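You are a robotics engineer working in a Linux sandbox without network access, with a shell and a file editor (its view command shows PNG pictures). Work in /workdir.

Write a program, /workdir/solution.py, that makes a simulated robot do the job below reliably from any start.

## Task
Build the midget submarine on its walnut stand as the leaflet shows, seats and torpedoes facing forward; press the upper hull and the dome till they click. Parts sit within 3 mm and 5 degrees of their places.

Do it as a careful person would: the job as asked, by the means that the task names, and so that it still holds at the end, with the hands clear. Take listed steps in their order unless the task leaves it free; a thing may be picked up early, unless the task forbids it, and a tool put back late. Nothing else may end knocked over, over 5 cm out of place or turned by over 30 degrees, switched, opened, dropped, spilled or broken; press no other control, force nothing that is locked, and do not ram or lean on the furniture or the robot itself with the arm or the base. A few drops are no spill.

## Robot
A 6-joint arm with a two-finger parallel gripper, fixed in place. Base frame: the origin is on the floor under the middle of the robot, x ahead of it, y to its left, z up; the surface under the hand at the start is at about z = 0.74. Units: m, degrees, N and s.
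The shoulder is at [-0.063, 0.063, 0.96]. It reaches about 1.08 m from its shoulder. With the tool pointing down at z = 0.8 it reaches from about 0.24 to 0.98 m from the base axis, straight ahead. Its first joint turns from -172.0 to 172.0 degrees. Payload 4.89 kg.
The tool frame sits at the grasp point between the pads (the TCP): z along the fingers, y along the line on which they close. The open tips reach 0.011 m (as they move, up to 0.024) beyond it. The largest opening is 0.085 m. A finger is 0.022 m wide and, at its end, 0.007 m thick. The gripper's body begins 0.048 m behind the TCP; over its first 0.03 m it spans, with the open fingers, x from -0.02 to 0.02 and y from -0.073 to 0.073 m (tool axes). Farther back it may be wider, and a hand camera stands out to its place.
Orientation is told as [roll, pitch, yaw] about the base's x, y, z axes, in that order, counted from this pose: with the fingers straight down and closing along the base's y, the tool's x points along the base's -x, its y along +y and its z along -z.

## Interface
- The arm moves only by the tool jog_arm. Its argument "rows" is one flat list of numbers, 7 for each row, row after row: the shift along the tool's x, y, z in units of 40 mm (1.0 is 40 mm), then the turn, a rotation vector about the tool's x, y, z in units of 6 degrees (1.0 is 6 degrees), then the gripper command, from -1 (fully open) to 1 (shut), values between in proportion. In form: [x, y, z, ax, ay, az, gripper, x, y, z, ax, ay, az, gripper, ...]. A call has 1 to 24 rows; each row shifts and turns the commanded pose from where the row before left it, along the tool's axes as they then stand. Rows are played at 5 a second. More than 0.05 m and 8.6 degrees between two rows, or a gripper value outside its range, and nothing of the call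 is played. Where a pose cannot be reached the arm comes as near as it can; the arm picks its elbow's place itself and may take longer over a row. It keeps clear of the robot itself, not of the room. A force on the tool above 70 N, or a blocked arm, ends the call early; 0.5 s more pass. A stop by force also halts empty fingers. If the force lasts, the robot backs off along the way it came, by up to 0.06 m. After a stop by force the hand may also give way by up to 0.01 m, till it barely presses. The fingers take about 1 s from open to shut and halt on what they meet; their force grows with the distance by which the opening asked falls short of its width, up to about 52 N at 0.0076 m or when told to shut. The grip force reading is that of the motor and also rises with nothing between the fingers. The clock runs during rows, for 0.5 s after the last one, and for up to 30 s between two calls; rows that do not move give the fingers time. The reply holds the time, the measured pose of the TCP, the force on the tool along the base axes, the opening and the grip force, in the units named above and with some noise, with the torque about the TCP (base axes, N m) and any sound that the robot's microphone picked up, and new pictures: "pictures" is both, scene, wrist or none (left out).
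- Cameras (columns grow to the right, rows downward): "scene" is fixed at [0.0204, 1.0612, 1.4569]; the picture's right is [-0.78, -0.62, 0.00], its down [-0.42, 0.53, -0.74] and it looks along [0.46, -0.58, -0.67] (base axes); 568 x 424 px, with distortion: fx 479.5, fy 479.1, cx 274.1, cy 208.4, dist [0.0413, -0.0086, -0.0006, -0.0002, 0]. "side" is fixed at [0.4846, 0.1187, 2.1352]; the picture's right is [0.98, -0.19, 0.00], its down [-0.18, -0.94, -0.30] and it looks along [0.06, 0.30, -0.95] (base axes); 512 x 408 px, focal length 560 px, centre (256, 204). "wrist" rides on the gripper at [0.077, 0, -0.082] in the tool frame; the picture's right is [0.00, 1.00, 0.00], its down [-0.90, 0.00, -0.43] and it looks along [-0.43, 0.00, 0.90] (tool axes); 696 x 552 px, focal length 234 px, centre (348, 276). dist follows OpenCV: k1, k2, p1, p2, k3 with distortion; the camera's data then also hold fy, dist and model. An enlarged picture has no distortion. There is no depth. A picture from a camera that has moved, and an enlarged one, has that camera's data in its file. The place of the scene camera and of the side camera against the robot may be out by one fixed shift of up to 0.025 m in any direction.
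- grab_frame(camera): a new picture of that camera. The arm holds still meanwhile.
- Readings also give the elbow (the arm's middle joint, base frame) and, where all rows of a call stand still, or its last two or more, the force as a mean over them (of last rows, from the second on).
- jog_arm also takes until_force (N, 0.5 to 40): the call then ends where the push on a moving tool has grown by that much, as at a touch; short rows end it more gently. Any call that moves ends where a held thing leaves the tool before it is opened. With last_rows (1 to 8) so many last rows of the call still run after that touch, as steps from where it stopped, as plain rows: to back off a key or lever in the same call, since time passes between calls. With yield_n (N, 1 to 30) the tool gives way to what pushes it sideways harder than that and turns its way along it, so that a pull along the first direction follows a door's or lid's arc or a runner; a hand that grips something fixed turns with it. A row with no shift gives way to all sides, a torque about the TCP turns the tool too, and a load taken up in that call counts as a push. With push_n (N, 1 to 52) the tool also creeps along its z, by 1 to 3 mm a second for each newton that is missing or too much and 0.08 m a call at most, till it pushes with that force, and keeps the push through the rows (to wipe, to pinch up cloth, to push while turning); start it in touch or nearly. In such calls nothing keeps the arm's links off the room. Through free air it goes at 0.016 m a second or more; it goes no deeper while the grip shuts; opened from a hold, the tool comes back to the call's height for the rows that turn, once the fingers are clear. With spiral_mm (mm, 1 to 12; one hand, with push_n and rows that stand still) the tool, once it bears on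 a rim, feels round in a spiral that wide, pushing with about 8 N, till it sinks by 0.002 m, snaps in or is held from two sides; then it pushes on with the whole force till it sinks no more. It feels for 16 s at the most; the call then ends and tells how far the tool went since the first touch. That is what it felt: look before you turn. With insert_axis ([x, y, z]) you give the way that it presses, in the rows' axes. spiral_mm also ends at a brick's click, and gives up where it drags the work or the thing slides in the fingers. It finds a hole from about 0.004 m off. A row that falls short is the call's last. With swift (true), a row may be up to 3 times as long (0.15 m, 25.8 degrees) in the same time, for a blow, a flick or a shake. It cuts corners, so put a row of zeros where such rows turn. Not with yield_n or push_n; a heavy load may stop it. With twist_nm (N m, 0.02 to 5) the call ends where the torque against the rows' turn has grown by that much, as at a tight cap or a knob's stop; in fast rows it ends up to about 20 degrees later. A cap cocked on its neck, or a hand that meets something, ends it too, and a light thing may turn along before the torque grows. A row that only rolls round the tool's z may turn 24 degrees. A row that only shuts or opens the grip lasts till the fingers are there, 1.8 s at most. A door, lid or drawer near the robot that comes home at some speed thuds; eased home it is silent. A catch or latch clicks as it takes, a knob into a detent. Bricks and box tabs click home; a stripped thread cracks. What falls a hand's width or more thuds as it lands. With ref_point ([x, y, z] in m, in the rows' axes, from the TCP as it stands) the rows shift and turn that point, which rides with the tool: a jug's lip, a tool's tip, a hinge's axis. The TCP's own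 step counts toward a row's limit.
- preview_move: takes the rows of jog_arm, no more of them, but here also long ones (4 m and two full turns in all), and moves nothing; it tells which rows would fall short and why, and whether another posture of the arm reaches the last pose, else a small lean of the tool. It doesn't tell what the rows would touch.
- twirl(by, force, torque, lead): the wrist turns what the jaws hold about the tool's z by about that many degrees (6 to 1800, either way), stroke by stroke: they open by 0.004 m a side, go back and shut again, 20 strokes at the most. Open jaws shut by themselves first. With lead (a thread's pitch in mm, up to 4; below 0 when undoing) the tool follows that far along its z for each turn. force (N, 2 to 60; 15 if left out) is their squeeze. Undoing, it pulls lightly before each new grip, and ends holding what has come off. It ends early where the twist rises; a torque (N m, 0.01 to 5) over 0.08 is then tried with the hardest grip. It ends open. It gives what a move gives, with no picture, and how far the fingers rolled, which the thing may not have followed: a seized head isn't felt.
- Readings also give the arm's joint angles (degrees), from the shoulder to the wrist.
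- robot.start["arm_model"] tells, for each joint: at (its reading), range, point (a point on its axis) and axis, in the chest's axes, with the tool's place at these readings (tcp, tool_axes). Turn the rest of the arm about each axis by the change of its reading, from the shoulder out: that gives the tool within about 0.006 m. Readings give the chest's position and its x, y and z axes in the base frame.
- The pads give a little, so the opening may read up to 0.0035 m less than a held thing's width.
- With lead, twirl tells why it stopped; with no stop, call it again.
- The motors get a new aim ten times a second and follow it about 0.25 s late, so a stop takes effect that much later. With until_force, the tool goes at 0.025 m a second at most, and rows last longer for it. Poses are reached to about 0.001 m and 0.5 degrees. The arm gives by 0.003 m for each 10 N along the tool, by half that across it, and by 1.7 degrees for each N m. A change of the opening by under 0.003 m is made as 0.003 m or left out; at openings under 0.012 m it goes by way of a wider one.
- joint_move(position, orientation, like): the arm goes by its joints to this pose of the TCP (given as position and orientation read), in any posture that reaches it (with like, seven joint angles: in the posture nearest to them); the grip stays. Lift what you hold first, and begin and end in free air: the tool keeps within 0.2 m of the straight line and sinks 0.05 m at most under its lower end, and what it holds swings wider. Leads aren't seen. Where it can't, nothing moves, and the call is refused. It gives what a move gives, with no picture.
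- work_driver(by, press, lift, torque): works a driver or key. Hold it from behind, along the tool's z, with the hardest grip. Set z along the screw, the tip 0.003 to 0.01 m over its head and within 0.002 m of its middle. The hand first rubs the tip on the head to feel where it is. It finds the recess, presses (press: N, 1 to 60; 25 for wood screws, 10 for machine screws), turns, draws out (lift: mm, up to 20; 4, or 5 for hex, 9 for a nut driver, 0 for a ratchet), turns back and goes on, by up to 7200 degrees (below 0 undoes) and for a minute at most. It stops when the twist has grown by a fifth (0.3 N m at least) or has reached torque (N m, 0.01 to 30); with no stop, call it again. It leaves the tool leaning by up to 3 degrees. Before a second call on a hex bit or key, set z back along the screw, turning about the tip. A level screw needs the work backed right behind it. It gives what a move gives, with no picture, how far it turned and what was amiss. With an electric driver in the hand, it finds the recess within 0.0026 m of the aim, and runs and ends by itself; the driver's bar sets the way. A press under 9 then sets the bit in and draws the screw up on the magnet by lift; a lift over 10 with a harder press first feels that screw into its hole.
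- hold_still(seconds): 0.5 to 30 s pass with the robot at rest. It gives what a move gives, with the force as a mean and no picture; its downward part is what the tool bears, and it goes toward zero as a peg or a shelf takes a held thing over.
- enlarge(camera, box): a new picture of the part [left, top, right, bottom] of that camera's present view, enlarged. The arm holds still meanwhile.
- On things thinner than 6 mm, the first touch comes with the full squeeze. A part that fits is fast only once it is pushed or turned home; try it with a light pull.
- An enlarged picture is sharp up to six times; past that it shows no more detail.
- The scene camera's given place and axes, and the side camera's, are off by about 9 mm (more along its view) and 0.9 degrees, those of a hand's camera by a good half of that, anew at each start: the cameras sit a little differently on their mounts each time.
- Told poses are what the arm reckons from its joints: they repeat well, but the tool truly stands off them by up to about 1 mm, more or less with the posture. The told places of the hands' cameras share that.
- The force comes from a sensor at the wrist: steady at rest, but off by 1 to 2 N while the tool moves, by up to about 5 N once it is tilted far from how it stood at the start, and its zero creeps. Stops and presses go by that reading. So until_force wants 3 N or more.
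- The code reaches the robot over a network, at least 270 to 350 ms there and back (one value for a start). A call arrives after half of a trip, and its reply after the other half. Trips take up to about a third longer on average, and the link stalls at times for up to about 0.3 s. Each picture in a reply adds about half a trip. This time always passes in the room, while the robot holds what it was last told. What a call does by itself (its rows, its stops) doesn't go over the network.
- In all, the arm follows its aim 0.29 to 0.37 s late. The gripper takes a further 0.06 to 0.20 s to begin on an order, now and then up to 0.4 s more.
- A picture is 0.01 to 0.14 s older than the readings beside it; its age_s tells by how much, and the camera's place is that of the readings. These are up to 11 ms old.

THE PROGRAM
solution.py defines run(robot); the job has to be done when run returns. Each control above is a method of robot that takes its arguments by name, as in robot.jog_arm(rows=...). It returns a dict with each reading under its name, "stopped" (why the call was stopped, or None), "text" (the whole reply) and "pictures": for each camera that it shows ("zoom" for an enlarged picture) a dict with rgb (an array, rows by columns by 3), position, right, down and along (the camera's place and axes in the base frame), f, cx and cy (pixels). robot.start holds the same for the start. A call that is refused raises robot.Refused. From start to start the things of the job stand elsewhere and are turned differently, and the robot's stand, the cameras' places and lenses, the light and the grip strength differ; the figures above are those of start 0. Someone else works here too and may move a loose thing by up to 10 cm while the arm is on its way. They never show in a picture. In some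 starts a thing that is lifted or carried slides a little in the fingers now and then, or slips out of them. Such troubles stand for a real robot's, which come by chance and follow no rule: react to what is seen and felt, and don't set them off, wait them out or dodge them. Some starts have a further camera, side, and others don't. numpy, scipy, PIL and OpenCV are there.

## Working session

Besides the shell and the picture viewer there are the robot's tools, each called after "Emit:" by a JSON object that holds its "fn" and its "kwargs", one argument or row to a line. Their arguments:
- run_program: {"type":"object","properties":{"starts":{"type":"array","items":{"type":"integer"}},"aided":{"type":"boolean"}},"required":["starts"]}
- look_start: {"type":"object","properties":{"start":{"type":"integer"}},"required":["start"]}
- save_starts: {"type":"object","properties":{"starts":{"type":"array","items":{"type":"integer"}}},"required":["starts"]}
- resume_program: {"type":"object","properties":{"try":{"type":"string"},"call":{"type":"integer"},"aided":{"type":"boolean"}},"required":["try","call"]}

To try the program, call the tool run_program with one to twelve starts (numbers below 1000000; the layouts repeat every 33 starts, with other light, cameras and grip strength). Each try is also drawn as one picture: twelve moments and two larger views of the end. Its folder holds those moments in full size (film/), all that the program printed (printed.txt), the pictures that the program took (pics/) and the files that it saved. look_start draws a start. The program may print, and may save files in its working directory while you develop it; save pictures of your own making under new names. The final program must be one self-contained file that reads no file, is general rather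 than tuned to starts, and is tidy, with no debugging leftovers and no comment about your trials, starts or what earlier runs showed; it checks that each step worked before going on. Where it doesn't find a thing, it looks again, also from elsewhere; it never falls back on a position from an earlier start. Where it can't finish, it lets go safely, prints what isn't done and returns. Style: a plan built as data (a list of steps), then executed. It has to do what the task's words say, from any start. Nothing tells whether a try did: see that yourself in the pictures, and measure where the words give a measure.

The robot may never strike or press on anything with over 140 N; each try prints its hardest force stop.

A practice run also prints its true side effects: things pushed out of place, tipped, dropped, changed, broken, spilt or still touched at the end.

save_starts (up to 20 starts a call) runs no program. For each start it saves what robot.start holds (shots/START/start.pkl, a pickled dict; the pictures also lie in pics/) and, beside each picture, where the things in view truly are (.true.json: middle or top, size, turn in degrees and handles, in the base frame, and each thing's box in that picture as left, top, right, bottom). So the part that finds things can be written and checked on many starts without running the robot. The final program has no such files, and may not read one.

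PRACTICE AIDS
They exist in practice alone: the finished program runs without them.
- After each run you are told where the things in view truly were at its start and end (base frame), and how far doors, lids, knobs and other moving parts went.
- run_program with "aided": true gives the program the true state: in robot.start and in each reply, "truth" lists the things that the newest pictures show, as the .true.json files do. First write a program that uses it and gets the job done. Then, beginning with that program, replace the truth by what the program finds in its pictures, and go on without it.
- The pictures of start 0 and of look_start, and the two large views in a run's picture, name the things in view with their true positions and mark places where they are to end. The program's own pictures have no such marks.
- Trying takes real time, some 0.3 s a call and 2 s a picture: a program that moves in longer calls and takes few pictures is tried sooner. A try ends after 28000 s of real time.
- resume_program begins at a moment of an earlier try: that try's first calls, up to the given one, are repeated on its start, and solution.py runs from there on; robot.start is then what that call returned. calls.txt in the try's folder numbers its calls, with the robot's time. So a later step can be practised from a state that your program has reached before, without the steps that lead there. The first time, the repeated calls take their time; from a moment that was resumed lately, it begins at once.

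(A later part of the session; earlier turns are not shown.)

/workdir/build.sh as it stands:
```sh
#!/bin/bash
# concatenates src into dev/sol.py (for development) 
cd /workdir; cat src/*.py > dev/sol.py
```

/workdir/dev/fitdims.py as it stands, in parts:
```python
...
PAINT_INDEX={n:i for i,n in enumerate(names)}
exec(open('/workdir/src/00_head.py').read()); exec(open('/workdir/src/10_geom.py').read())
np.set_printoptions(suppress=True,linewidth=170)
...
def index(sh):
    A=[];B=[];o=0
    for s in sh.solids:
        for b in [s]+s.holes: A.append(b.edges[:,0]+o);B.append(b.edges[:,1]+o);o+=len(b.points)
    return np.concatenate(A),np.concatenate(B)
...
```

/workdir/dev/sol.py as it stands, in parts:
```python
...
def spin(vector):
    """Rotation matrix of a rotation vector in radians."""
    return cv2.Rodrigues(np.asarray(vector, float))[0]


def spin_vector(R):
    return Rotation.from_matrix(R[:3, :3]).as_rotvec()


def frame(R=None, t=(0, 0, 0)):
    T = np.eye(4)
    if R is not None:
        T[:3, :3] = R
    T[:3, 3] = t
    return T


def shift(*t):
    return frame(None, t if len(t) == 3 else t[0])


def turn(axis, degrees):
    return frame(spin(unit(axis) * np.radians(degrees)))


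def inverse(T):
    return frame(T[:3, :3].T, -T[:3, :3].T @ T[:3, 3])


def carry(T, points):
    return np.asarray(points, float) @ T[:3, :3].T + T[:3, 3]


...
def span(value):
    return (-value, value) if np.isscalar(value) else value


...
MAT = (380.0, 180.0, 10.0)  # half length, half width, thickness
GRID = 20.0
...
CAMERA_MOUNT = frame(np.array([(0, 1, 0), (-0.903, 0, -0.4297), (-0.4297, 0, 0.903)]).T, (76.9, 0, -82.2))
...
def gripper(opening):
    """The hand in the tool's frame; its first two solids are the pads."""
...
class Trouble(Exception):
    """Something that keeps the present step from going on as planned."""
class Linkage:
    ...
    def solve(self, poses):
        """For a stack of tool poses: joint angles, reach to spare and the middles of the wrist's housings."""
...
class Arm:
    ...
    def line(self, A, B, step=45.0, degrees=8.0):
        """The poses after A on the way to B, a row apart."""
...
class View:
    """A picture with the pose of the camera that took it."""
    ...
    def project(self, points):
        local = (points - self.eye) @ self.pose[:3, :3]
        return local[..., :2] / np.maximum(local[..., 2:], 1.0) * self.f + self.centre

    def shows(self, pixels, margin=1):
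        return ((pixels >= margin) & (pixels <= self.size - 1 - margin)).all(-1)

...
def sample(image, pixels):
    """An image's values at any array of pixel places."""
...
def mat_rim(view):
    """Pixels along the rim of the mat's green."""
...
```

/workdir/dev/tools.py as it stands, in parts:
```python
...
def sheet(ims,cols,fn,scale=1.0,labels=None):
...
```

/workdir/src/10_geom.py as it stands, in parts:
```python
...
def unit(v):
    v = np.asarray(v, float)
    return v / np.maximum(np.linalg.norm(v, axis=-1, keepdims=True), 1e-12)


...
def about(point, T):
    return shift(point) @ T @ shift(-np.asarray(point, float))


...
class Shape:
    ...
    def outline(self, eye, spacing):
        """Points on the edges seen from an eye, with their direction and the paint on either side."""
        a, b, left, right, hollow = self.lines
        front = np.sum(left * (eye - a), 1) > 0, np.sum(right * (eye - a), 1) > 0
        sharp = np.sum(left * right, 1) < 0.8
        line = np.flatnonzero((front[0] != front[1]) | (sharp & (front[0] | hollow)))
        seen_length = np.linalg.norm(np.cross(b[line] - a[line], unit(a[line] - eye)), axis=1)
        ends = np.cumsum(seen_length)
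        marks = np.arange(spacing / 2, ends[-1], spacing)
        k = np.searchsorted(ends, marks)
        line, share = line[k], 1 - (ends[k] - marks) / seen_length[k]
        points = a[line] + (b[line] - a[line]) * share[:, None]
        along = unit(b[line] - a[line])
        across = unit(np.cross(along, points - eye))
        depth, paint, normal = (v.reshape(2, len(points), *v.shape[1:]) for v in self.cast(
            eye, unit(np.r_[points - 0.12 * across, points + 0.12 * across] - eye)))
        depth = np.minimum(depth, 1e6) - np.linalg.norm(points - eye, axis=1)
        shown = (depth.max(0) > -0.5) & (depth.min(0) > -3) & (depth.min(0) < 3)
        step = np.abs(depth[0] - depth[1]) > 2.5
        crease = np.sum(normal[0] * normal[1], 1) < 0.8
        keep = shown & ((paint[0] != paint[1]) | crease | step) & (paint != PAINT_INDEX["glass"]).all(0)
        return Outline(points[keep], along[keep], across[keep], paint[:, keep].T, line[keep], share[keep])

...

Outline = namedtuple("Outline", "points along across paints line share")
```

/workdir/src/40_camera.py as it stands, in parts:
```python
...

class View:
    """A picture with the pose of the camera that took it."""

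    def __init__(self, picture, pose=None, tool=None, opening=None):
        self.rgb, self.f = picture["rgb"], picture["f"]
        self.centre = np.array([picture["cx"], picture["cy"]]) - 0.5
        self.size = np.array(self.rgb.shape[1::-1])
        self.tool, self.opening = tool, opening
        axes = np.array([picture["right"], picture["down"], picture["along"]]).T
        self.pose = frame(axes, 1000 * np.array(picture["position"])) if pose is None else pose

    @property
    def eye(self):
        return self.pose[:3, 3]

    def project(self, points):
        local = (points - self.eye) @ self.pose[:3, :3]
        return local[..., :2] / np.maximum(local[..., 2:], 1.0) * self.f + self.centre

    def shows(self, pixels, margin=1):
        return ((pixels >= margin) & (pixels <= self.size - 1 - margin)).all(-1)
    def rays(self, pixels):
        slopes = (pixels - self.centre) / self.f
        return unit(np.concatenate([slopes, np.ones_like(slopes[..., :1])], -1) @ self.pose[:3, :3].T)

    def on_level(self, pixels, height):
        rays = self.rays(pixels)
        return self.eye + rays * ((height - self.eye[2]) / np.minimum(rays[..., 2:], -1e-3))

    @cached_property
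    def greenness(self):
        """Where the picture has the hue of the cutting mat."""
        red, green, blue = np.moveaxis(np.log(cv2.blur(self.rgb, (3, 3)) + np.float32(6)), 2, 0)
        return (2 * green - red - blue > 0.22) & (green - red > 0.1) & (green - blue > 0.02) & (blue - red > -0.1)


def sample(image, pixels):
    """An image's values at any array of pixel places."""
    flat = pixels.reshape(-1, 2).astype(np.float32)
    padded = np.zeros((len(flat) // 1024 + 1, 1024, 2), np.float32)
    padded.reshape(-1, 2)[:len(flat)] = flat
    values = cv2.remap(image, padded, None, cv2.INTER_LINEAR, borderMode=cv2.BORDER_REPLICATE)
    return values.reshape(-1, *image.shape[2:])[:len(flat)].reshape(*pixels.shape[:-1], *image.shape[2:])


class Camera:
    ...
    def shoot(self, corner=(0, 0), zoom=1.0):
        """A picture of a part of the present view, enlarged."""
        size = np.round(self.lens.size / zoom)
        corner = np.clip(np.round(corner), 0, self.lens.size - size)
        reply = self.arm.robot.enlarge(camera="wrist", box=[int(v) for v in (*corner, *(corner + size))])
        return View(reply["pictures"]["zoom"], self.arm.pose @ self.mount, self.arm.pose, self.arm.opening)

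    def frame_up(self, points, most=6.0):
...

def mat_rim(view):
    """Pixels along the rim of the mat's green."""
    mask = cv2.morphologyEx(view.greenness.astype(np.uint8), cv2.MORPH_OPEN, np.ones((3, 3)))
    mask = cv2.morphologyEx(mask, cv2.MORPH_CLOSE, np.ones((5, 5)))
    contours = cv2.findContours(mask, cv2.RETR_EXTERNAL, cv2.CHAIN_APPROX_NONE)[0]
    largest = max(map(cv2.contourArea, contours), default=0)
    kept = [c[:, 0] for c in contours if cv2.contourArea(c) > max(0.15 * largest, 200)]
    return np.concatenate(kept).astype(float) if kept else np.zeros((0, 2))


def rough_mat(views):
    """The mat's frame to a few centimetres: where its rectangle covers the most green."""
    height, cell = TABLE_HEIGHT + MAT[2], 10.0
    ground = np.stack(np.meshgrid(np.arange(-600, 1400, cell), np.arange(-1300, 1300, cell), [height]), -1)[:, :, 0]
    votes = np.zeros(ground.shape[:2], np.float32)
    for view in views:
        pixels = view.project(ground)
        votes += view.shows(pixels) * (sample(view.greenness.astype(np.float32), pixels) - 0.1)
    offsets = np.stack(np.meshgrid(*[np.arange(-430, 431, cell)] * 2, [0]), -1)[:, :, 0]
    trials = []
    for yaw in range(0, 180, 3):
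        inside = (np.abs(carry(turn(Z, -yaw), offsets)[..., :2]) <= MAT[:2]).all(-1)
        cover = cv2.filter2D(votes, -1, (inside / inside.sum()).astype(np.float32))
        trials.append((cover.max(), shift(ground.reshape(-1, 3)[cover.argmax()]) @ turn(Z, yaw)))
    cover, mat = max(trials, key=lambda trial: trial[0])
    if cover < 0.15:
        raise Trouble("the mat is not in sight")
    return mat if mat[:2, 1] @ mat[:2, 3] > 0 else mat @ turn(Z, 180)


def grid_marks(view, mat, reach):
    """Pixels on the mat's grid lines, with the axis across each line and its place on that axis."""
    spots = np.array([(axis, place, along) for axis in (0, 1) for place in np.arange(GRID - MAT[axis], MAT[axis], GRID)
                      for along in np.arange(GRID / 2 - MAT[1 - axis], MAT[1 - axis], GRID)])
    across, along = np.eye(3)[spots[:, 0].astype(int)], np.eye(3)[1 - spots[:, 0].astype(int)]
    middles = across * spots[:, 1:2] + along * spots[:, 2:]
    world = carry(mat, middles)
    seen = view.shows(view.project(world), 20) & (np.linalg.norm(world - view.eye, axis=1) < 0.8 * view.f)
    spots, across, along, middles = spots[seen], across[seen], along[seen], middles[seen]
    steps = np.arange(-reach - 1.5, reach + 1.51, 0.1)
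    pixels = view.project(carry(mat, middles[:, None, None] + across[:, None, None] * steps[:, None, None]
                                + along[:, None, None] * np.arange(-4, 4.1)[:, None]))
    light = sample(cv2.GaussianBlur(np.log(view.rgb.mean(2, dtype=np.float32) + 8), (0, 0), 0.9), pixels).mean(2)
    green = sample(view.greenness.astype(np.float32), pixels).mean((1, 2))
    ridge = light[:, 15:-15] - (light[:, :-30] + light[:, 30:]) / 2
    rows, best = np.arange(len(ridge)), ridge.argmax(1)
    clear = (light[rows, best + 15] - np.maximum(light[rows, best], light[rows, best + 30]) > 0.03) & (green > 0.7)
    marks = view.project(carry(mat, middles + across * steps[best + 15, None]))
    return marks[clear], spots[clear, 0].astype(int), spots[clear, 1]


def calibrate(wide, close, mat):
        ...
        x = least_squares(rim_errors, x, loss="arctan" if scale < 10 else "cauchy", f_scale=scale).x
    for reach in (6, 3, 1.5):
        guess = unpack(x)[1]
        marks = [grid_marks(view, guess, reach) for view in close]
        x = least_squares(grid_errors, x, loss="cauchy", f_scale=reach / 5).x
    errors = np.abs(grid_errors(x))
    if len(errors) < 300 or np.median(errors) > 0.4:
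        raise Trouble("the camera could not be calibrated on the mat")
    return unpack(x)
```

Emit:
{"fn": "run_program", "kwargs": {
  "starts": [9,2,10,27]
}}

```text
start 9: the program ran to its end; ended at 61 s after 50 calls; force stops 0; side effects: none; picture: runs/008_start9/film.png
truly, at the start (base frame, m): lower hull middle [0.376, 0.564, 0.77], turned -45.0 degrees; blue electric motor middle [0.4, 0.676, 0.764], turned -134.0 degrees; green diesel engine middle [0.479, 0.726, 0.764], turned 146.0 degrees; cream bulkhead middle [0.518, 0.793, 0.766], turned -45.0 degrees; crew seat middle [0.5, 0.678, 0.764], turned 112.0 degrees; red battery bank middle [0.449, 0.62, 0.762], turned 144.0 degrees; cream bulkhead middle [0.468, 0.843, 0.766], turned -45.0 degrees; crew seat middle [0.458, 0.783, 0.764], turned -176.0 degrees; red battery bank middle [0.371, 0.795, 0.762], turned 43.0 degrees; conning tower middle [0.827, 0.239, 0.769], turned -141.0 degrees; silver periscope middle [0.85, 0.355, 0.785], turned -45.0 degrees; black air mast middle [0.791, 0.436, 0.772], turned 35.0 degrees; bow casing middle [0.696, 0.346, 0.756], turned -47.0 degrees; tail fin middle [0.752, 0.293, 0.767], turned 44.0 degrees; ring propeller middle [0.613, 0.421, 0.764], turned 41.0 degrees; red-nosed torpedo middle [0.619, 0.692, 0.765], turned -45.0 degrees
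truly, at the end (base frame, m): lower hull middle [0.376, 0.564, 0.77], turned -45.0 degrees; blue electric motor middle [0.4, 0.676, 0.764], turned -134.0 degrees; green diesel engine middle [0.479, 0.726, 0.764], turned 146.0 degrees; cream bulkhead middle [0.518, 0.793, 0.766], turned -45.0 degrees; crew seat middle [0.5, 0.678, 0.764], turned 112.0 degrees; red battery bank middle [0.449, 0.62, 0.762], turned 144.0 degrees; cream bulkhead middle [0.468, 0.843, 0.766], turned -45.0 degrees; crew seat middle [0.458, 0.783, 0.764], turned -176.0 degrees; red battery bank middle [0.371, 0.795, 0.762], turned 43.0 degrees; conning tower middle [0.827, 0.239, 0.769], turned -141.0 degrees; silver periscope middle [0.85, 0.355, 0.785], turned -45.0 degrees; black air mast middle [0.791, 0.436, 0.772], turned 35.0 degrees; bow casing middle [0.696, 0.346, 0.756], turned -47.0 degrees; tail fin middle [0.752, 0.293, 0.767], turned 44.0 degrees; ring propeller middle [0.613, 0.421, 0.764], turned 41.0 degrees; red-nosed torpedo middle [0.619, 0.692, 0.765], turned -45.0 degrees
settle [0.41 0.1 ] [0.67 0.31]
settle [0.22 0.14] [0.87 0.27]
settle [0.14 0.  ] [0.71 0.36]
settle [0.22 0.1 ] [0.91 0.34]
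settle [0.17 0.1 ] [1.11 0.27]
cal [-0.7  -0.32 -2.5 ] [-4.04 10.06  2.22] [602.09 518.73 746.54] [  0.     0.   -42.64] 2.25569127
59.7

start 2: the program ran to its end; ended at 64 s after 50 calls; force stops 0; side effects: none; picture: runs/008_start2/film.png
truly, at the start (base frame, m): lower hull middle [0.376, 0.494, 0.77], turned -45.0 degrees; blue electric motor middle [0.52, 0.779, 0.76], turned 174.0 degrees; green diesel engine middle [0.488, 0.559, 0.764], turned 134.0 degrees; cream bulkhead middle [0.518, 0.723, 0.766], turned -45.0 degrees; crew seat middle [0.374, 0.699, 0.764], turned -19.0 degrees; red battery bank middle [0.425, 0.589, 0.762], turned 164.0 degrees; cream bulkhead middle [0.468, 0.772, 0.766], turned -45.0 degrees; crew seat middle [0.567, 0.621, 0.764], turned -112.0 degrees; red battery bank middle [0.4, 0.659, 0.762], turned -39.0 degrees; conning tower middle [0.803, 0.338, 0.769], turned 89.0 degrees; silver periscope middle [0.85, 0.284, 0.785], turned -45.0 degrees; black air mast middle [0.943, 0.353, 0.762], turned -63.0 degrees; bow casing middle [0.785, 0.244, 0.756], turned -12.0 degrees; tail fin middle [0.717, 0.331, 0.767], turned -43.0 degrees; ring propeller middle [0.847, 0.205, 0.764], turned 128.0 degrees; red-nosed torpedo middle [0.619, 0.621, 0.765], turned -45.0 degrees
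truly, at the end (base frame, m): lower hull middle [0.376, 0.494, 0.77], turned -45.0 degrees; blue electric motor middle [0.52, 0.779, 0.76], turned 174.0 degrees; green diesel engine middle [0.488, 0.559, 0.764], turned 134.0 degrees; cream bulkhead middle [0.518, 0.723, 0.766], turned -45.0 degrees; crew seat middle [0.374, 0.699, 0.764], turned -19.0 degrees; red battery bank middle [0.425, 0.589, 0.762], turned 164.0 degrees; cream bulkhead middle [0.468, 0.772, 0.766], turned -45.0 degrees; crew seat middle [0.567, 0.621, 0.764], turned -112.0 degrees; red battery bank middle [0.4, 0.659, 0.762], turned -39.0 degrees; conning tower middle [0.803, 0.338, 0.769], turned 89.0 degrees; silver periscope middle [0.85, 0.284, 0.785], turned -45.0 degrees; black air mast middle [0.943, 0.353, 0.762], turned -63.0 degrees; bow casing middle [0.785, 0.244, 0.756], turned -12.0 degrees; tail fin middle [0.717, 0.331, 0.767], turned -43.0 degrees; ring propeller middle [0.847, 0.205, 0.764], turned 128.0 degrees; red-nosed torpedo middle [0.619, 0.621, 0.765], turned -45.0 degrees
settle [0.17 0.1 ] [0.9  0.11]
settle [0.1  0.14] [0.37 0.21]
settle [0.17 0.14] [0.73 0.32]
settle [0.24 0.  ] [0.5  0.32]
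settle [0.1 0.1] [0.33 0.27]
cal [-0.26 -1.72  1.03] [-20.37  52.05 -77.05] [656.93 441.36 834.25] [  0.     0.   -46.85] 2.8204162580000003
63.2

start 10: the program ran to its end; ended at 58 s after 50 calls; force stops 0; side effects: none; picture: runs/008_start10/film.png
truly, at the start (base frame, m): lower hull middle [0.305, 0.564, 0.77], turned -45.0 degrees; blue electric motor middle [0.424, 0.641, 0.764], turned -11.0 degrees; green diesel engine middle [0.421, 0.721, 0.764], turned -43.0 degrees; cream bulkhead middle [0.447, 0.793, 0.766], turned -45.0 degrees; crew seat middle [0.504, 0.426, 0.764], turned -160.0 degrees; red battery bank middle [0.454, 0.683, 0.762], turned -40.0 degrees; cream bulkhead middle [0.397, 0.843, 0.766], turned -45.0 degrees; crew seat middle [0.28, 0.786, 0.764], turned 9.0 degrees; red battery bank middle [0.346, 0.795, 0.762], turned 148.0 degrees; conning tower middle [0.682, 0.443, 0.769], turned 45.0 degrees; silver periscope middle [0.779, 0.355, 0.785], turned -45.0 degrees; black air mast middle [0.752, 0.286, 0.772], turned 159.0 degrees; bow casing middle [0.413, 0.378, 0.756], turned 29.0 degrees; tail fin middle [0.67, 0.311, 0.767], turned -126.0 degrees; ring propeller middle [0.819, 0.349, 0.764], turned -47.0 degrees; red-nosed torpedo middle [0.549, 0.692, 0.765], turned -45.0 degrees
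truly, at the end (base frame, m): lower hull middle [0.305, 0.564, 0.77], turned -45.0 degrees; blue electric motor middle [0.424, 0.641, 0.764], turned -11.0 degrees; green diesel engine middle [0.421, 0.721, 0.764], turned -43.0 degrees; cream bulkhead middle [0.447, 0.793, 0.766], turned -45.0 degrees; crew seat middle [0.504, 0.426, 0.764], turned -160.0 degrees; red battery bank middle [0.454, 0.683, 0.762], turned -40.0 degrees; cream bulkhead middle [0.397, 0.843, 0.766], turned -45.0 degrees; crew seat middle [0.28, 0.786, 0.764], turned 9.0 degrees; red battery bank middle [0.346, 0.795, 0.762], turned 148.0 degrees; conning tower middle [0.682, 0.443, 0.769], turned 45.0 degrees; silver periscope middle [0.779, 0.355, 0.785], turned -45.0 degrees; black air mast middle [0.752, 0.286, 0.772], turned 159.0 degrees; bow casing middle [0.413, 0.378, 0.756], turned 29.0 degrees; tail fin middle [0.67, 0.311, 0.767], turned -126.0 degrees; ring propeller middle [0.819, 0.349, 0.764], turned -47.0 degrees; red-nosed torpedo middle [0.549, 0.692, 0.765], turned -45.0 degrees
settle [0.1 0.1] [0.59 0.27]
settle [0.24 0.  ] [0.57 0.22]
settle [0.14 0.  ] [0.88 0.27]
settle [0.37 0.14] [1.42 0.47]
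settle [0.24 0.  ] [1.01 0.15]
the camera could not be calibrated on the mat
cal [0. 0. 0.] [0. 0. 0.] [520. 500. 750.] [  0.   0. -45.] 1.2473417689999997
57.4

start 27: the program ran to its end; ended at 59 s after 50 calls; force stops 0; side effects: none; picture: runs/008_start27/film.png
truly, at the start (base frame, m): lower hull middle [0.305, 0.494, 0.77], turned -45.0 degrees; blue electric motor middle [0.384, 0.545, 0.764], turned 135.0 degrees; green diesel engine middle [0.322, 0.619, 0.764], turned -57.0 degrees; cream bulkhead middle [0.447, 0.723, 0.766], turned -45.0 degrees; crew seat middle [0.443, 0.61, 0.764], turned -133.0 degrees; red battery bank middle [0.389, 0.632, 0.762], turned -134.0 degrees; cream bulkhead middle [0.397, 0.772, 0.766], turned -45.0 degrees; crew seat middle [0.454, 0.658, 0.764], turned -91.0 degrees; red battery bank middle [0.329, 0.76, 0.762], turned -56.0 degrees; conning tower middle [0.87, 0.207, 0.755], turned 49.0 degrees; silver periscope middle [0.779, 0.284, 0.785], turned -45.0 degrees; black air mast middle [0.911, 0.293, 0.772], turned -18.0 degrees; bow casing middle [0.692, 0.269, 0.756], turned -29.0 degrees; tail fin middle [0.728, 0.129, 0.767], turned 82.0 degrees; ring propeller middle [0.646, 0.223, 0.764], turned 67.0 degrees; red-nosed torpedo middle [0.549, 0.621, 0.765], turned -45.0 degrees
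truly, at the end (base frame, m): lower hull middle [0.305, 0.494, 0.77], turned -45.0 degrees; blue electric motor middle [0.384, 0.545, 0.764], turned 135.0 degrees; green diesel engine middle [0.322, 0.619, 0.764], turned -57.0 degrees; cream bulkhead middle [0.447, 0.723, 0.766], turned -45.0 degrees; crew seat middle [0.443, 0.61, 0.764], turned -133.0 degrees; red battery bank middle [0.389, 0.632, 0.762], turned -134.0 degrees; cream bulkhead middle [0.397, 0.772, 0.766], turned -45.0 degrees; crew seat middle [0.454, 0.658, 0.764], turned -91.0 degrees; red battery bank middle [0.329, 0.76, 0.762], turned -56.0 degrees; conning tower middle [0.87, 0.207, 0.755], turned 49.0 degrees; silver periscope middle [0.779, 0.284, 0.785], turned -45.0 degrees; black air mast middle [0.911, 0.293, 0.772], turned -18.0 degrees; bow casing middle [0.692, 0.269, 0.756], turned -29.0 degrees; tail fin middle [0.728, 0.129, 0.767], turned 82.0 degrees; ring propeller middle [0.646, 0.223, 0.764], turned 67.0 degrees; red-nosed torpedo middle [0.549, 0.621, 0.765], turned -45.0 degrees
settle [0.24 0.1 ] [0.48 0.11]
settle [0. 0.] [0.75 0.26]
settle [0.3  0.14] [0.61 0.33]
settle [0.32 0.1 ] [0.27 0.21]
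settle [0.22 0.  ] [0.55 0.32]
cal [-0.11  0.31 -0.06] [-1.7  -1.76  5.48] [521.49 434.88 750.61] [  0.     0.   -44.98] 1.2890827689999997
58.1
```

```bash
cd /workdir; ls runs; du -sh runs/*; df -h /workdir | tail -1
```

```text
003_start0
004_start0
005_start9
006_start9
007_start9
008_start10
008_start2
008_start27
008_start9
6.9M	runs/003_start0
18M	runs/004_start0
80M	runs/005_start9
198M	runs/006_start9
101M	runs/007_start9
23M	runs/008_start10
26M	runs/008_start2
28M	runs/008_start27
29M	runs/008_start9
/dev/vda        252G  2.2G   79G   3% /
```

```bash
cd /workdir
cat > dev/data.py <<'E'
import sys,pickle,time,glob; sys.path.insert(0,'/workdir/dev')
from sol import *
from tools import sheet
np.set_printoptions(suppress=True,precision=2,linewidth=170)
def unpack(d,mount=CAMERA_MOUNT):
    p=dict(rgb=cv2.imdecode(d['png'],1),f=d['f'],cx=d['centre'][0]+.5,cy=d['centre'][1]+.5,right=X,down=Y,along=Z)
    return View(p,d['tool']@mount,d['tool'],d['opening'])
def load(run):
    L=pickle.load(open(f'/workdir/runs/{run}/log.pkl','rb'))
    for k in ('wide','close','views'):
        if k in L: L[k]=[unpack(d,L.get('mount',CAMERA_MOUNT)) for d in L[k]]
    return L
def dots(im,q,c=(255,0,255)):
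    q=np.round(q).astype(int); ok=(q[:,0]>=0)&(q[:,1]>=0)&(q[:,0]<im.shape[1])&(q[:,1]<im.shape[0]); im[q[ok,1],q[ok,0]]=c; return im
E
cat > /tmp/g.py <<'E'
import sys; sys.path.insert(0,'/workdir/dev')
from data import *
ims=[]
for k in (9,2,10):
    L=load(f'008_start{k}')
    for v in L['wide'][0:5:2]:
        im=v.rgb.copy(); im[v.greenness]=(0,200,0); ims.append(dots(im,mat_rim(v)))
sheet(ims,3,'/tmp/a.png',.75)
E
python /tmp/g.py
```

```text
(no output)
```

View /tmp/a.png

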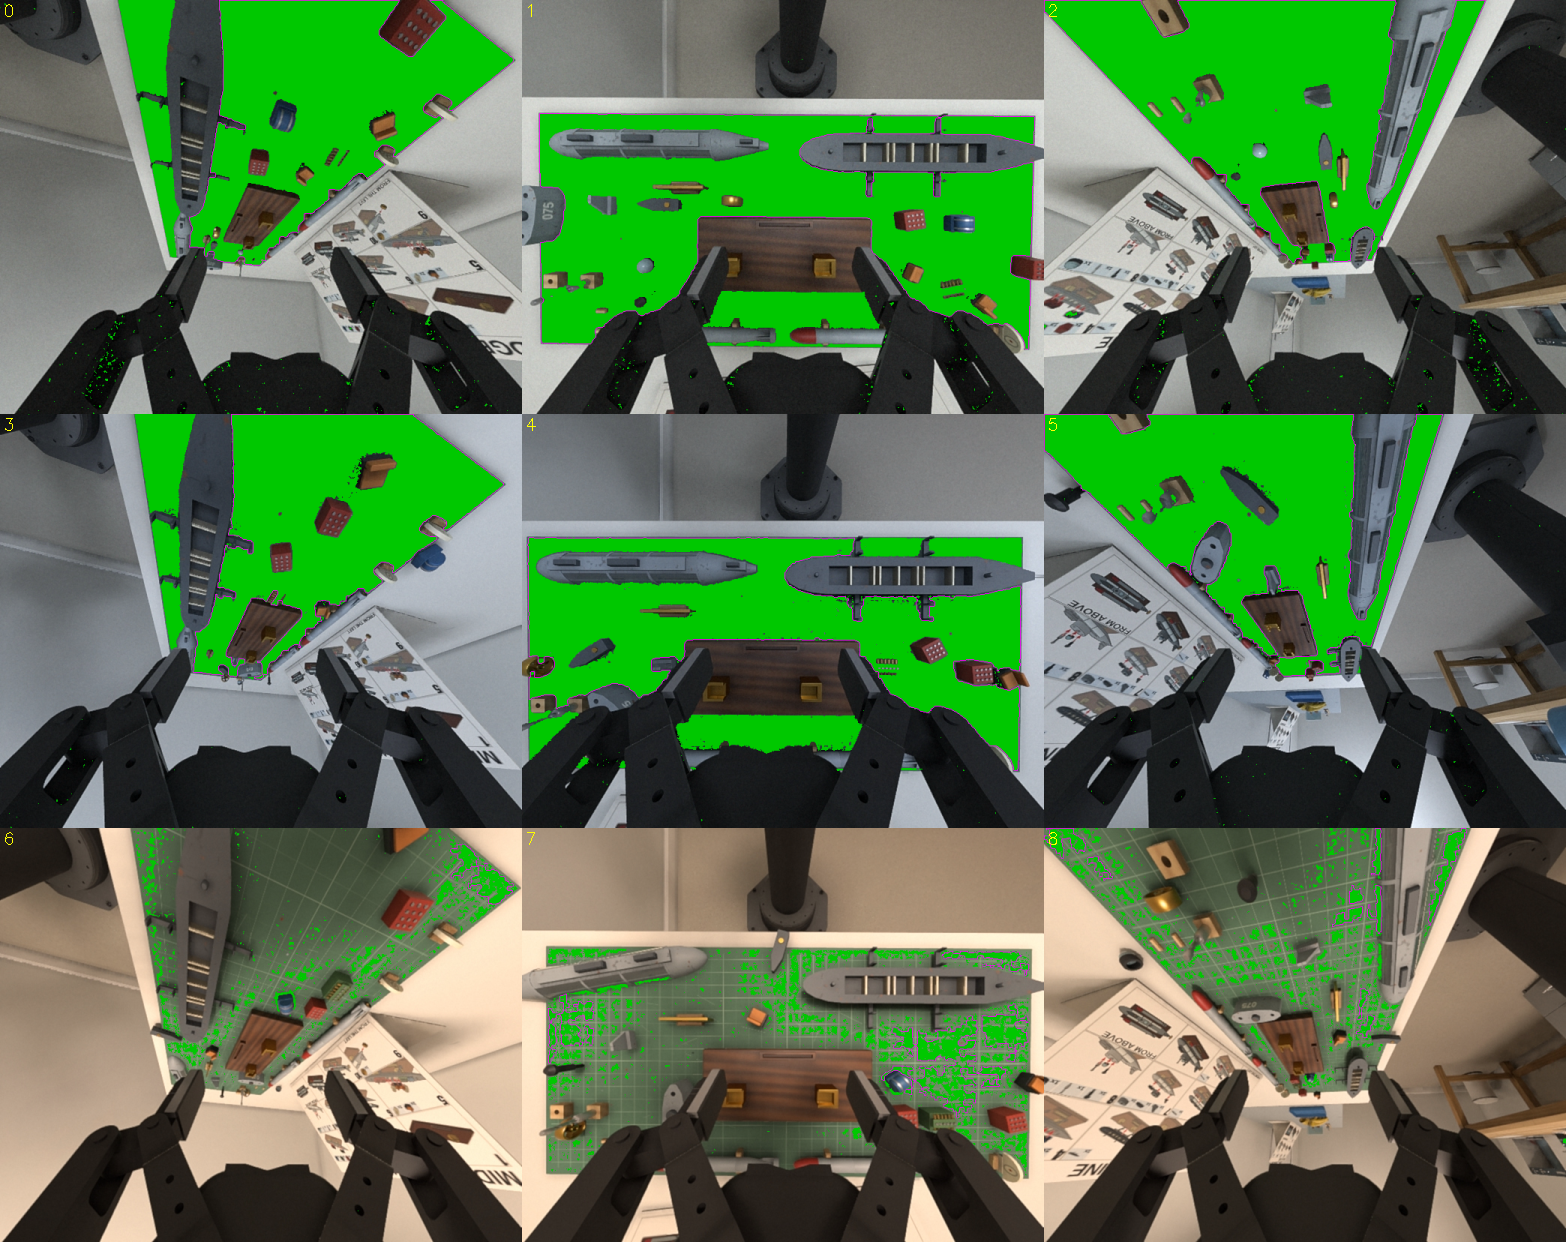

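```bash
cd /workdir; cat > /tmp/g.py <<'E'
import sys; sys.path.insert(0,'/workdir/dev')
from data import *
def white(rgb):
    c=cv2.blur(rgb,(5,5))[::4,::4].reshape(-1,3).astype(float); c=c[c.max(1)<250]; l=c.sum(1); return np.median(c[l>=np.percentile(l,88)],0)
for k in (9,2,10,27):
    L=load(f'008_start{k}'); print(k)
    for v in L['wide'][:3]+L['close'][:3]+L['views'][:4]:
        w=white(v.rgb); g=carry(L['rough'],np.random.uniform(-1,1,(4000,3))*(350,150,0)); q=v.project(g); q=q[v.shows(q)&(q[:,1]<300 if v.f<300 else True)]
        m=np.median(sample(cv2.blur(v.rgb,(3,3)),q),0); print('  ',w,np.log(w/w[1])[::2],m,np.log(m/m[1])[::2],np.log(m/m[1]/w*w[1])[::2],(v.rgb.max(2)>=254).mean().round(3))
W=[]
for k in range(33):
    s=pickle.load(open(f'/workdir/shots/{k}/start.pkl','rb')); w=white(s['pictures']['wrist']['rgb']); W.append([*np.log(w/w[1])[::2],w[1]])
print(np.array(W).T)
E
python /tmp/g.py
```

```text
9
   [187. 189. 184.] [-0.01 -0.03] [68. 81. 72.] [-0.17 -0.12] [-0.16 -0.09] 0.0
   [209. 211. 206.] [-0.01 -0.02] [81. 91. 82.] [-0.12 -0.1 ] [-0.11 -0.08] 0.0
   [194. 196. 191.] [-0.01 -0.03] [ 80. 102.  94.] [-0.24 -0.08] [-0.23 -0.06] 0.0
   [191. 190. 188.] [ 0.01 -0.01] [ 94.  105.5  96. ] [-0.12 -0.09] [-0.12 -0.08] 0.014
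   [198. 200. 194.] [-0.01 -0.03] [75. 78. 68.] [-0.04 -0.14] [-0.03 -0.11] 0.0
   [180. 181. 176.] [-0.01 -0.03] [ 80. 100.  89.] [-0.22 -0.12] [-0.22 -0.09] 0.0
   [181. 183. 178.] [-0.01 -0.03] [ 77. 107.  93.] [-0.33 -0.14] [-0.32 -0.11] 0.0
   [193. 195. 190.] [-0.01 -0.03] [nan nan nan] [nan nan] [nan nan] 0.0
   [202. 204. 199.] [-0.01 -0.02] [73. 95. 85.] [-0.26 -0.11] [-0.25 -0.09] 0.0
   [131. 143. 149.] [-0.09  0.04] [79.  98.5 87. ] [-0.22 -0.12] [-0.13 -0.17] 0.0
2
   [179. 185. 193.] [-0.03  0.04] [65. 80. 78.] [-0.21 -0.03] [-0.17 -0.07] 0.0
   [168. 175. 184.] [-0.04  0.05] [58. 66. 66.] [-0.13  0.  ] [-0.09 -0.05] 0.0
   [161. 168. 175.] [-0.04  0.04] [64. 88. 85.] [-0.32 -0.03] [-0.28 -0.08] 0.0
   [178. 184. 192.] [-0.03  0.04] [70. 86. 83.] [-0.21 -0.04] [-0.17 -0.08] 0.0
   [173. 179. 187.] [-0.03  0.04] [61. 65. 65.] [-0.06  0.  ] [-0.03 -0.04] 0.0
   [150. 156. 162.] [-0.04  0.04] [60.  83.5 80. ] [-0.33 -0.04] [-0.29 -0.08] 0.0
   [154. 160. 168.] [-0.04  0.05] [62. 86. 84.] [-0.33 -0.02] [-0.29 -0.07] 0.0
   [147. 154. 161.] [-0.05  0.04] [nan nan nan] [nan nan] [nan nan] 0.0
   [183. 190. 199.] [-0.04  0.05] [57. 81. 76.] [-0.35 -0.06] [-0.31 -0.11] 0.0
   [110. 116. 115.] [-0.05 -0.01] [61. 72. 68.] [-0.17 -0.06] [-0.11 -0.05] 0.0
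10
   [229. 201. 173.] [ 0.13 -0.15] [97. 95. 75.] [ 0.02 -0.24] [-0.11 -0.09] 0.076
   [241. 210. 182.] [ 0.14 -0.14] [98. 97. 77.] [ 0.01 -0.23] [-0.13 -0.09] 0.002
   [174. 153. 131.] [ 0.13 -0.16] [108. 118.  94.] [-0.09 -0.23] [-0.22 -0.07] 0.064
   [183. 160. 137.] [ 0.13 -0.16] [106. 104.  82.] [ 0.02 -0.24] [-0.12 -0.08] 0.04
   [178. 159. 130.] [ 0.11 -0.2 ] [108. 106.  82.] [ 0.02 -0.26] [-0.09 -0.06] 0.092
   [167. 144. 122.] [ 0.15 -0.17] [102. 112.  86.] [-0.09 -0.26] [-0.24 -0.1 ] 0.026
   [242. 212. 182.] [ 0.13 -0.15] [107. 127.  96.] [-0.17 -0.28] [-0.3  -0.13] 0.008
   [240. 210. 180.] [ 0.13 -0.15] [nan nan nan] [nan nan] [nan nan] 0.009
   [239. 209. 181.] [ 0.13 -0.14] [ 93.5 106.   80. ] [-0.13 -0.28] [-0.26 -0.14] 0.0
   [152. 148. 124.] [ 0.03 -0.18] [106. 111.  86.] [-0.05 -0.26] [-0.07 -0.08] 0.011
27
   [191. 191. 178.] [ 0.   -0.07] [68. 78. 67.] [-0.14 -0.15] [-0.14 -0.08] 0.0
   [185. 185. 175.] [ 0.   -0.06] [69. 84. 71.] [-0.2  -0.17] [-0.2  -0.11] 0.0
   [144. 146. 138.] [-0.01 -0.06] [74. 95. 83.] [-0.25 -0.14] [-0.24 -0.08] 0.0
   [181. 179. 173.] [ 0.01 -0.03] [80. 91. 80.] [-0.13 -0.13] [-0.14 -0.09] 0.0
   [193. 193. 181.] [ 0.   -0.06] [73. 83. 69.] [-0.13 -0.18] [-0.13 -0.12] 0.0
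   [154. 154. 144.] [ 0.   -0.07] [67. 85. 74.] [-0.24 -0.14] [-0.24 -0.07] 0.0
   [166. 167. 156.] [-0.01 -0.07] [70. 97. 81.] [-0.33 -0.18] [-0.32 -0.11] 0.0
   [172. 173. 162.] [-0.01 -0.07] [nan nan nan] [nan nan] [nan nan] 0.0
   [195. 196. 184.] [-0.01 -0.06] [69. 93. 78.] [-0.3  -0.18] [-0.29 -0.11] 0.0
   [106. 117. 115.] [-0.1  -0.02] [72. 87. 75.] [-0.19 -0.15] [-0.09 -0.13] 0.0
[[ -0.04   0.03  -0.04   0.03   0.03   0.01  -0.07   0.03  -0.    -0.01   0.14   0.04   0.01   0.03   0.11   0.07   0.03   0.05  -0.03   0.    -0.01   0.01  -0.
    0.01   0.03  -0.01  -0.    -0.    -0.01  -0.01  -0.02  -0.05   0.  ]
 [ -0.01  -0.07   0.05  -0.02  -0.1   -0.06   0.02  -0.05  -0.04  -0.01  -0.15  -0.06  -0.03  -0.08  -0.12  -0.11  -0.13  -0.04  -0.04  -0.05  -0.02  -0.01  -0.05
   -0.05  -0.08  -0.03  -0.04  -0.06   0.02  -0.07  -0.04   0.    -0.03]
 [182.   193.   184.   190.   196.   193.   159.   220.   236.   236.   185.   208.   217.   230.   197.   189.   170.   222.   190.   203.   219.   197.   216.
  237.   225.   181.   210.   202.   229.   235.   192.   214.   189.  ]]
numpy/_core/fromnumeric.py:3860: RuntimeWarning: Mean of empty slice.
  return _methods._mean(a, axis=axis, dtype=dtype,
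numpy/_core/_methods.py:136: RuntimeWarning: invalid value encountered in divide
  ret = um.true_divide(
```

```bash
cd /workdir; python - <<'E'
p='/workdir/src/40_camera.py'; s=open(p).read()
a=s.index('class View'); b=s.index('    @property\n    def eye')
s=s[:a]+'''def colour_cast(rgb):
    """The logarithmic tint of a picture's brightest surfaces, which are taken to be white."""
    colours = np.log(cv2.blur(rgb, (5, 5))[::4, ::4].reshape(-1, 3) + 6.0)
    colours = colours[colours.max(1) < np.log(256)]
    white = np.median(colours[colours.sum(1) >= np.percentile(colours.sum(1), 88)], axis=0)
    return (white - white.mean()).astype(np.float32)


class View:
    """A picture with the pose of the camera that took it."""

    def __init__(self, picture, cast=None):
        self.rgb, self.f = picture["rgb"], picture["f"]
        self.cast = colour_cast(self.rgb) if cast is None else cast
        self.centre = np.array([picture["cx"], picture["cy"]]) - 0.5
        self.size = np.array(self.rgb.shape[1::-1])
        self.pose = frame(np.array([picture["right"], picture["down"], picture["along"]]).T,
                          1000 * np.array(picture["position"]))
        self.tool = self.opening = None

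'''+s[b:]
a=s.index('    @cached_property\n    def greenness'); b=s.index('def sample')
s=s[:a]+'''    @cached_property
    def tones(self):
        """Logarithmic colours with the cast taken out."""
        return np.log(cv2.GaussianBlur(self.rgb.astype(np.float32), (0, 0), 0.9) + 6) - self.cast

    @cached_property
    def greenness(self):
        """One where the picture has the hue of the cutting mat, else zero."""
        red, green, blue = np.moveaxis(self.tones, 2, 0)
        return ((green - red > 0.1) & (green - blue > 0.02) & (blue - red > 0.03)).astype(np.float32)


'''+s[b:]
s=s.replace('''        return View(reply["pictures"]["zoom"], self.arm.pose @ self.mount, self.arm.pose, self.arm.opening)
''','''        view = View(reply["pictures"]["zoom"], self.lens.cast)
        view.pose, view.tool, view.opening = self.arm.pose @ self.mount, self.arm.pose, self.arm.opening
        return view
''')
a=s.index('def mat_rim'); b=s.index('def rough_mat'); s=s[:a]+s[b:]
s=s.replace('view.greenness.astype(np.float32)','view.greenness')
a=s.index('def grid_marks')
s=s[:a]+'''def line_marks(view, mat, reach, rim):
    """Pixels on the mat's rim or grid lines, with the axis across each line and its place on that axis."""
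    spots = np.array([(axis, place, along) for axis in (0, 1)
                      for place in (span(MAT[axis]) if rim else np.arange(GRID - MAT[axis], MAT[axis], GRID))
                      for along in np.arange(GRID / 2 - MAT[1 - axis], MAT[1 - axis], GRID)])
    axis, place = spots[:, 0].astype(int), spots[:, 1]
    across, along = np.eye(3)[axis], np.eye(3)[1 - axis]
    middles = across * place[:, None] + along * spots[:, 2:]
    across = across * np.where(place < 0, -1, 1)[:, None]
    world = carry(mat, middles)
    seen = view.shows(view.project(world), 12) & (np.linalg.norm(world - view.eye, axis=1) < 450)
    axis, place, across, along, middles = (v[seen] for v in (axis, place, across, along, middles))
    steps = np.arange(-reach - 1.5, reach + 1.51, 0.1)
    pixels = view.project(carry(mat, middles[:, None, None] + across[:, None, None] * steps[:, None, None]
                                + along[:, None, None] * np.arange(-4, 4.1, 2)[:, None]))
    green, rows = sample(view.greenness, pixels).mean(2), np.arange(len(axis))
    if rim:
        best = np.cumsum(green - 0.4, axis=1).argmax(1)
        clear = (best > 15) & (best < len(steps) - 15) & view.shows(pixels[rows, best, 0], 6)
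    else:
        light = sample(view.tones, pixels).mean((2, 3))
        best = 15 + (2 * light[:, 15:-15] - light[:, :-30] - light[:, 30:]).argmax(1)
        contrast = light[rows, best] - np.maximum(light[rows, best - 15], light[rows, best + 15])
        clear = (contrast > 0.03) & (green.mean(1) > 0.7)
    return view.project(carry(mat, middles + across * steps[best, None]))[clear], axis[clear], place[clear]


def calibrate(wide, close, mat):
    """The camera's true mount and the mat's frame, from the mat's rim and then from its grid."""
    def unpack(x):
        mount = CAMERA_MOUNT @ frame(spin(x[:3] / 200), x[3:6])
        for view in wide + close:
            view.pose = view.tool @ mount
        return mount, mat @ shift(x[6:9]) @ turn(Z, x[9] / 5)

    def errors(x):
        guess = unpack(x)[1]
        found = [carry(inverse(guess), view.on_level(pixels, guess[2, 3]))[np.arange(len(axis)), axis] - place
                 for view, (pixels, axis, place) in zip(views, marks)]
        return np.concatenate(found + [x[:6] * reach / 100])

    x = np.zeros(10)
    for views, reach in ((wide, 50), (wide, 20), (wide, 8), (close, 5), (close, 2.5), (close, 1.5)):
        marks = [line_marks(view, unpack(x)[1], reach, rim=views is wide) for view in views]
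        x = least_squares(errors, x, loss="cauchy", f_scale=reach / 7).x
    left = np.abs(errors(x))
    if len(left) < 300 or np.median(left) > 0.3:
        raise Trouble("the camera could not be calibrated on the mat")
    return unpack(x)
'''
open(p,'w').write(s)
p='/workdir/dev/data.py'; s=open(p).read()
a=s.index('def unpack'); b=s.index('def dots')
s=s[:a]+'''def unpack(d,mount=CAMERA_MOUNT,cast=None):
    p=dict(rgb=cv2.imdecode(d['png'],1),f=d['f'],cx=d['centre'][0]+.5,cy=d['centre'][1]+.5,right=X,down=Y,along=Z,position=X)
    v=View(p,d.get('cast',cast)); v.pose,v.tool,v.opening=d['tool']@mount,d['tool'],d['opening']; return v
def load(run):
    L=pickle.load(open(f'/workdir/runs/{run}/log.pkl','rb'))
    cast=unpack(L['wide'][2]).cast
    for k in ('wide','close','views'):
        if k in L: L[k]=[unpack(d,L.get('mount',CAMERA_MOUNT),cast) for d in L[k]]
    return L
'''+s[b:]
open(p,'w').write(s)
E
sed -i 's/^    return unpack(x)$/    print(len(left), np.median(left))\n    return unpack(x)/' src/40_camera.py; ./build.sh; sed -i '/print(len(left)/d' src/40_camera.py; cat > /tmp/g.py <<'E'
import sys; sys.path.insert(0,'/workdir/dev')
from data import *
for k in (9,2,10,27):
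    L=load(f'008_start{k}')
    for off in ((0,0,0),(25,-25,8)):
        t=time.time(); mount,mat=calibrate(L['wide'],L['close'],L['rough']@shift(off))
        d=inverse(CAMERA_MOUNT)@mount
        print('cal',np.degrees(spin_vector(d)),d[:3,3],mat[:3,3],np.degrees(spin_vector(mat)),time.time()-t)
E
python /tmp/g.py
```

```text
1169 0.14558055852864982
cal [-0.69 -0.08 -0.1 ] [-5.29 -5.41 -1.49] [592.31 506.59 750.37] [  0.     0.   -44.93] 0.9042739868164062
1175 0.14900567842028067
cal [-0.69 -0.08 -0.1 ] [-5.28 -5.42 -1.48] [592.31 506.59 750.37] [  0.     0.   -44.93] 0.816483736038208
1156 0.10844751832559041
cal [-0.24 -0.17 -0.01] [ 5.62  3.54 -0.3 ] [591.93 435.67 750.36] [  0.     0.   -45.03] 0.836613655090332
1156 0.10950978559354496
cal [-0.24 -0.17 -0.  ] [ 5.62  3.53 -0.3 ] [591.93 435.67 750.36] [  0.     0.   -45.03] 0.7264392375946045
1210 0.10582750188370937
cal [-0.09 -0.12 -0.46] [-2.63 -1.99 -5.79] [521.26 506.92 750.39] [  0.     0.   -44.98] 0.7700080871582031
1211 0.10791007470186287
cal [-0.09 -0.12 -0.46] [-2.61 -1.98 -5.79] [521.26 506.92 750.39] [  0.     0.   -44.98] 0.7445368766784668
1113 0.12461523824595133
cal [-0.1   0.28 -0.05] [-1.58 -1.72  5.46] [521.49 434.89 750.62] [  0.   0. -45.] 0.7564153671264648
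1113 0.1320262617232686
cal [-0.1   0.28 -0.05] [-1.56 -1.7   5.46] [521.48 434.9  750.63] [  0.   0. -45.] 0.7232503890991211
```

```bash
cd /workdir; cat > src/50_fit.py <<'E'


# ---------------------------------------------------------------- fitting a model to pictures

Fit = namedtuple("Fit", "pose support drift")


def hidden(points, view, blockers):
    """Which points lie behind the hand or behind other things, given as (shape, pose)."""
    behind = np.zeros(len(points), bool)
    for shape, pose in [(gripper(round(view.opening)), view.tool), *blockers]:
        eye, local = carry(inverse(pose), view.eye), carry(inverse(pose), points)
        behind |= shape.cast(eye, unit(local - eye))[0] < np.linalg.norm(local - eye, axis=1) - 0.3
    return behind


def edge_offsets(view, points, along, across, reach):
    """How far across from each point the picture shows an edge, and how clearly."""
    pixel = np.median(np.linalg.norm(points - view.eye, axis=1)) / view.f
    step = max(pixel / 2, reach / 25)
    width = max(2, round(max(1.5 * pixel, reach / 8) / step))
    steps = np.arange(-int(reach / step) - width - 1, int(reach / step) + width + 2) * step
    pixels = view.project(points[:, None, None] + across[:, None, None] * steps[:, None, None]
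                          + along[:, None, None] * np.array([-0.4, 0, 0.4])[:, None])
    sums = np.cumsum(np.pad(sample(view.shades, pixels).mean(2), ((0, 0), (1, 0), (0, 0))), 1)
    means = (sums[:, width:] - sums[:, :-width]) / width
    change = means[:, width + 1:] - means[:, :-width - 1]
    change = np.linalg.norm(change - 0.6 * change.mean(2, keepdims=True), axis=2)
    before, here, after = change[:, :-2], change[:, 1:-1], change[:, 2:]
    steps = steps[width + 1:-width - 1]
    peaks = here * ((here >= before) & (here > after))
    pick = np.arange(len(points)), (peaks / (peaks + 1) * np.exp(-(steps / reach) ** 2)).argmax(1)
    fraction = (before - after)[pick] / (2 * (before - 2 * here + after)[pick] - 1e-9)
    strength = peaks[pick] ** 2
    return steps[pick[1]] + np.clip(fraction, -1, 1) * step, strength / (strength + 0.2) * (strength > 0.015)


def fit(shape, guess, views, blockers=(), reaches=(3, 2, 1.2, 0.7), slack=(10, 10, 10, 30, 30, 30), axes=np.eye(3)):
    """Moves a shape till its edges lie on those in the pictures.

    The slack tells how far the guess may be off along and about the axes, in millimetres and degrees.
    Each camera may drift a little too; the drift of the last one is returned.
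    """
    pose, drifts = guess, np.zeros((len(views), 3))
    hold = np.zeros((6 + drifts.size, 6 + drifts.size))
    hold[:3, :3] = axes / np.square(slack[:3]) @ axes.T
    hold[3:6, 3:6] = axes / np.radians(slack[3:]) ** 2 @ axes.T
    hold[6:, 6:] = np.eye(drifts.size) / 0.2 ** 2
    spacing = np.clip(shape.radius / 25, 0.9, 3.5)
    for stage, reach in enumerate(reaches):
        if stage % 2 == 0:
            outlines = []
            for view in views:
                outline = shape.outline(carry(inverse(pose), view.eye), spacing)
                points = carry(pose, outline.points)
                seen = view.shows(view.project(points), 4)
                seen[seen] = ~hidden(points[seen], view, blockers)
                outlines.append([v[seen] for v in outline])
        middle, rows = carry(pose, shape.middle), []
        for k, (view, (points, along, across)) in enumerate(zip(views, outlines)):
            if len(points) > 5:
                points, along, across = carry(pose, points), along @ pose[:3, :3].T, across @ pose[:3, :3].T
                slopes = np.c_[across, np.cross(points - middle, across), np.zeros((len(points), drifts.size))]
                slopes[:, 6 + 3 * k:9 + 3 * k] = -across
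                grain = np.linalg.norm(points - view.eye, axis=1) / view.f
                rows.append((slopes, *edge_offsets(view, points - drifts[k], along, across, max(reach, 1.5 * grain.min())), grain))
        if not rows:
            return Fit(guess, 0.0, np.zeros(3))
        slopes, offsets, clarity, grain = map(np.concatenate, zip(*rows))
        gone = np.r_[middle - carry(guess, shape.middle), spin_vector(pose @ inverse(guess)), drifts.ravel()]
        change, tolerance = np.zeros(len(gone)), np.maximum(0.35 * reach, 0.6 * grain)
        for _ in range(6):
            weights = clarity / (1 + ((offsets - slopes @ change) / tolerance) ** 2) ** 2 / (0.1 + grain ** 2)
            weighted = slopes.T * weights
            change = np.linalg.solve(weighted @ slopes + hold, weighted @ offsets - hold @ gone)
        pose = shift(change[:3]) @ about(middle, frame(spin(change[3:6]))) @ pose
        drifts += change[6:].reshape(-1, 3)
    close = np.exp(-((offsets - slopes @ change) / np.maximum(0.35, grain)) ** 2)
    return Fit(pose, float(np.mean(close * np.minimum(2 * clarity, 1))), drifts[-1])
E
python - <<'E'
p='/workdir/src/10_geom.py'; s=open(p).read()
s=s.replace("return Outline(points[keep], along[keep], across[keep], paint[:, keep].T, line[keep], share[keep])","return Outline(points[keep], along[keep], across[keep])")
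s=s.replace('"points along across paints line share"','"points along across"').replace("their direction and the paint on either side","the directions along and across each edge")
open(p,'w').write(s)
p='/workdir/src/40_camera.py'; s=open(p).read()
s=s.replace('''    @cached_property
    def greenness''','''    @cached_property
    def shades(self):
        """Colours on a scale where the grain is about even."""
        return cv2.GaussianBlur(np.sqrt(self.rgb + np.float32(4)), (0, 0), 0.8)

    @cached_property
    def greenness''')
open(p,'w').write(s)
E
./build.sh; cat >> dev/data.py <<'E'
def loadcal(run):
    import os
    L=load(run); fn=f'/workdir/runs/{run}/cal.pkl'
    if not os.path.exists(fn): pickle.dump(calibrate(L['wide'],L['close'],L['rough']),open(fn,'wb'))
    L['mount'],L['mat']=pickle.load(open(fn,'rb'))
    for v in L['wide']+L['close']+L['views']: v.pose=v.tool@L['mount']
    return L
def crop(v,c,span_,n=200,shapes=(),gamma=.75):
    z=unit(c-v.eye); x=unit(np.cross(z,Z if abs(z[2])<.97 else Y)); R=np.array([x,np.cross(z,x),z]).T; f=n*np.linalg.norm(c-v.eye)/span_
    K=lambda f,c:np.array([[f,0,c[0]],[0,f,c[1]],[0,0,1]]); cc=np.array([n/2-.5]*2)
    im=cv2.warpPerspective(v.rgb,K(v.f,v.centre)@v.pose[:3,:3].T@R@np.linalg.inv(K(f,cc)),(n,n),flags=cv2.INTER_CUBIC|cv2.WARP_INVERSE_MAP)
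    im=(255*(im/255.)**gamma).astype('u1')
    for (sh,T),col in zip(shapes,[(255,0,255),(255,255,0),(0,255,255)]*9):
        P=(carry(T,sh.outline(carry(inverse(T),v.eye),span_/n*3).points)-v.eye)@R; dots(im,P[:,:2]/P[:,2:]*f+cc,col)
    return im
def seeing(views,c,n=4,margin=20):
    vs=[v for v in views if v.shows(v.project(c),margin)]
    return sorted(vs,key=lambda v:np.linalg.norm(v.eye-c)/v.f)[:n]
E
cat > /tmp/g.py <<'E'
import sys; sys.path.insert(0,'/workdir/dev')
from data import *
import json
NAMES={'lower hull':lower_hull,'blue electric motor':motor,'green diesel engine':engine,'cream bulkhead':bulkhead,'crew seat':seat,'red battery bank':battery,'conning tower':tower,'silver periscope':periscope,'black air mast':mast,'bow casing':casing,'tail fin':fin,'ring propeller':propeller,'red-nosed torpedo':torpedo}
print(open(glob.glob('/workdir/shots/27/pics/*side*.true.json')[0]).read()[:500])
E
python /tmp/g.py
```

```text
{"time_s": 0.0, "things": [{"name": "lower hull", "centre": [0.305, 0.494, 0.77], "size": [0.346, 0.119, 0.041], "yaw": -45.0, "tilt": 0, "foot_top_z": [0.75, 0.791], "box": [174, 233, 298, 310]}, {"name": "blue electric motor", "centre": [0.384, 0.545, 0.764], "size": [0.023, 0.025, 0.029], "yaw": 135.0, "tilt": 0, "foot_top_z": [0.75, 0.779], "box": [223, 226, 237, 240]}, {"name": "green diesel engine", "centre": [0.322, 0.619, 0.764], "size": [0.035, 0.025, 0.028], "yaw": -57.0, "tilt": 0, "f
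```

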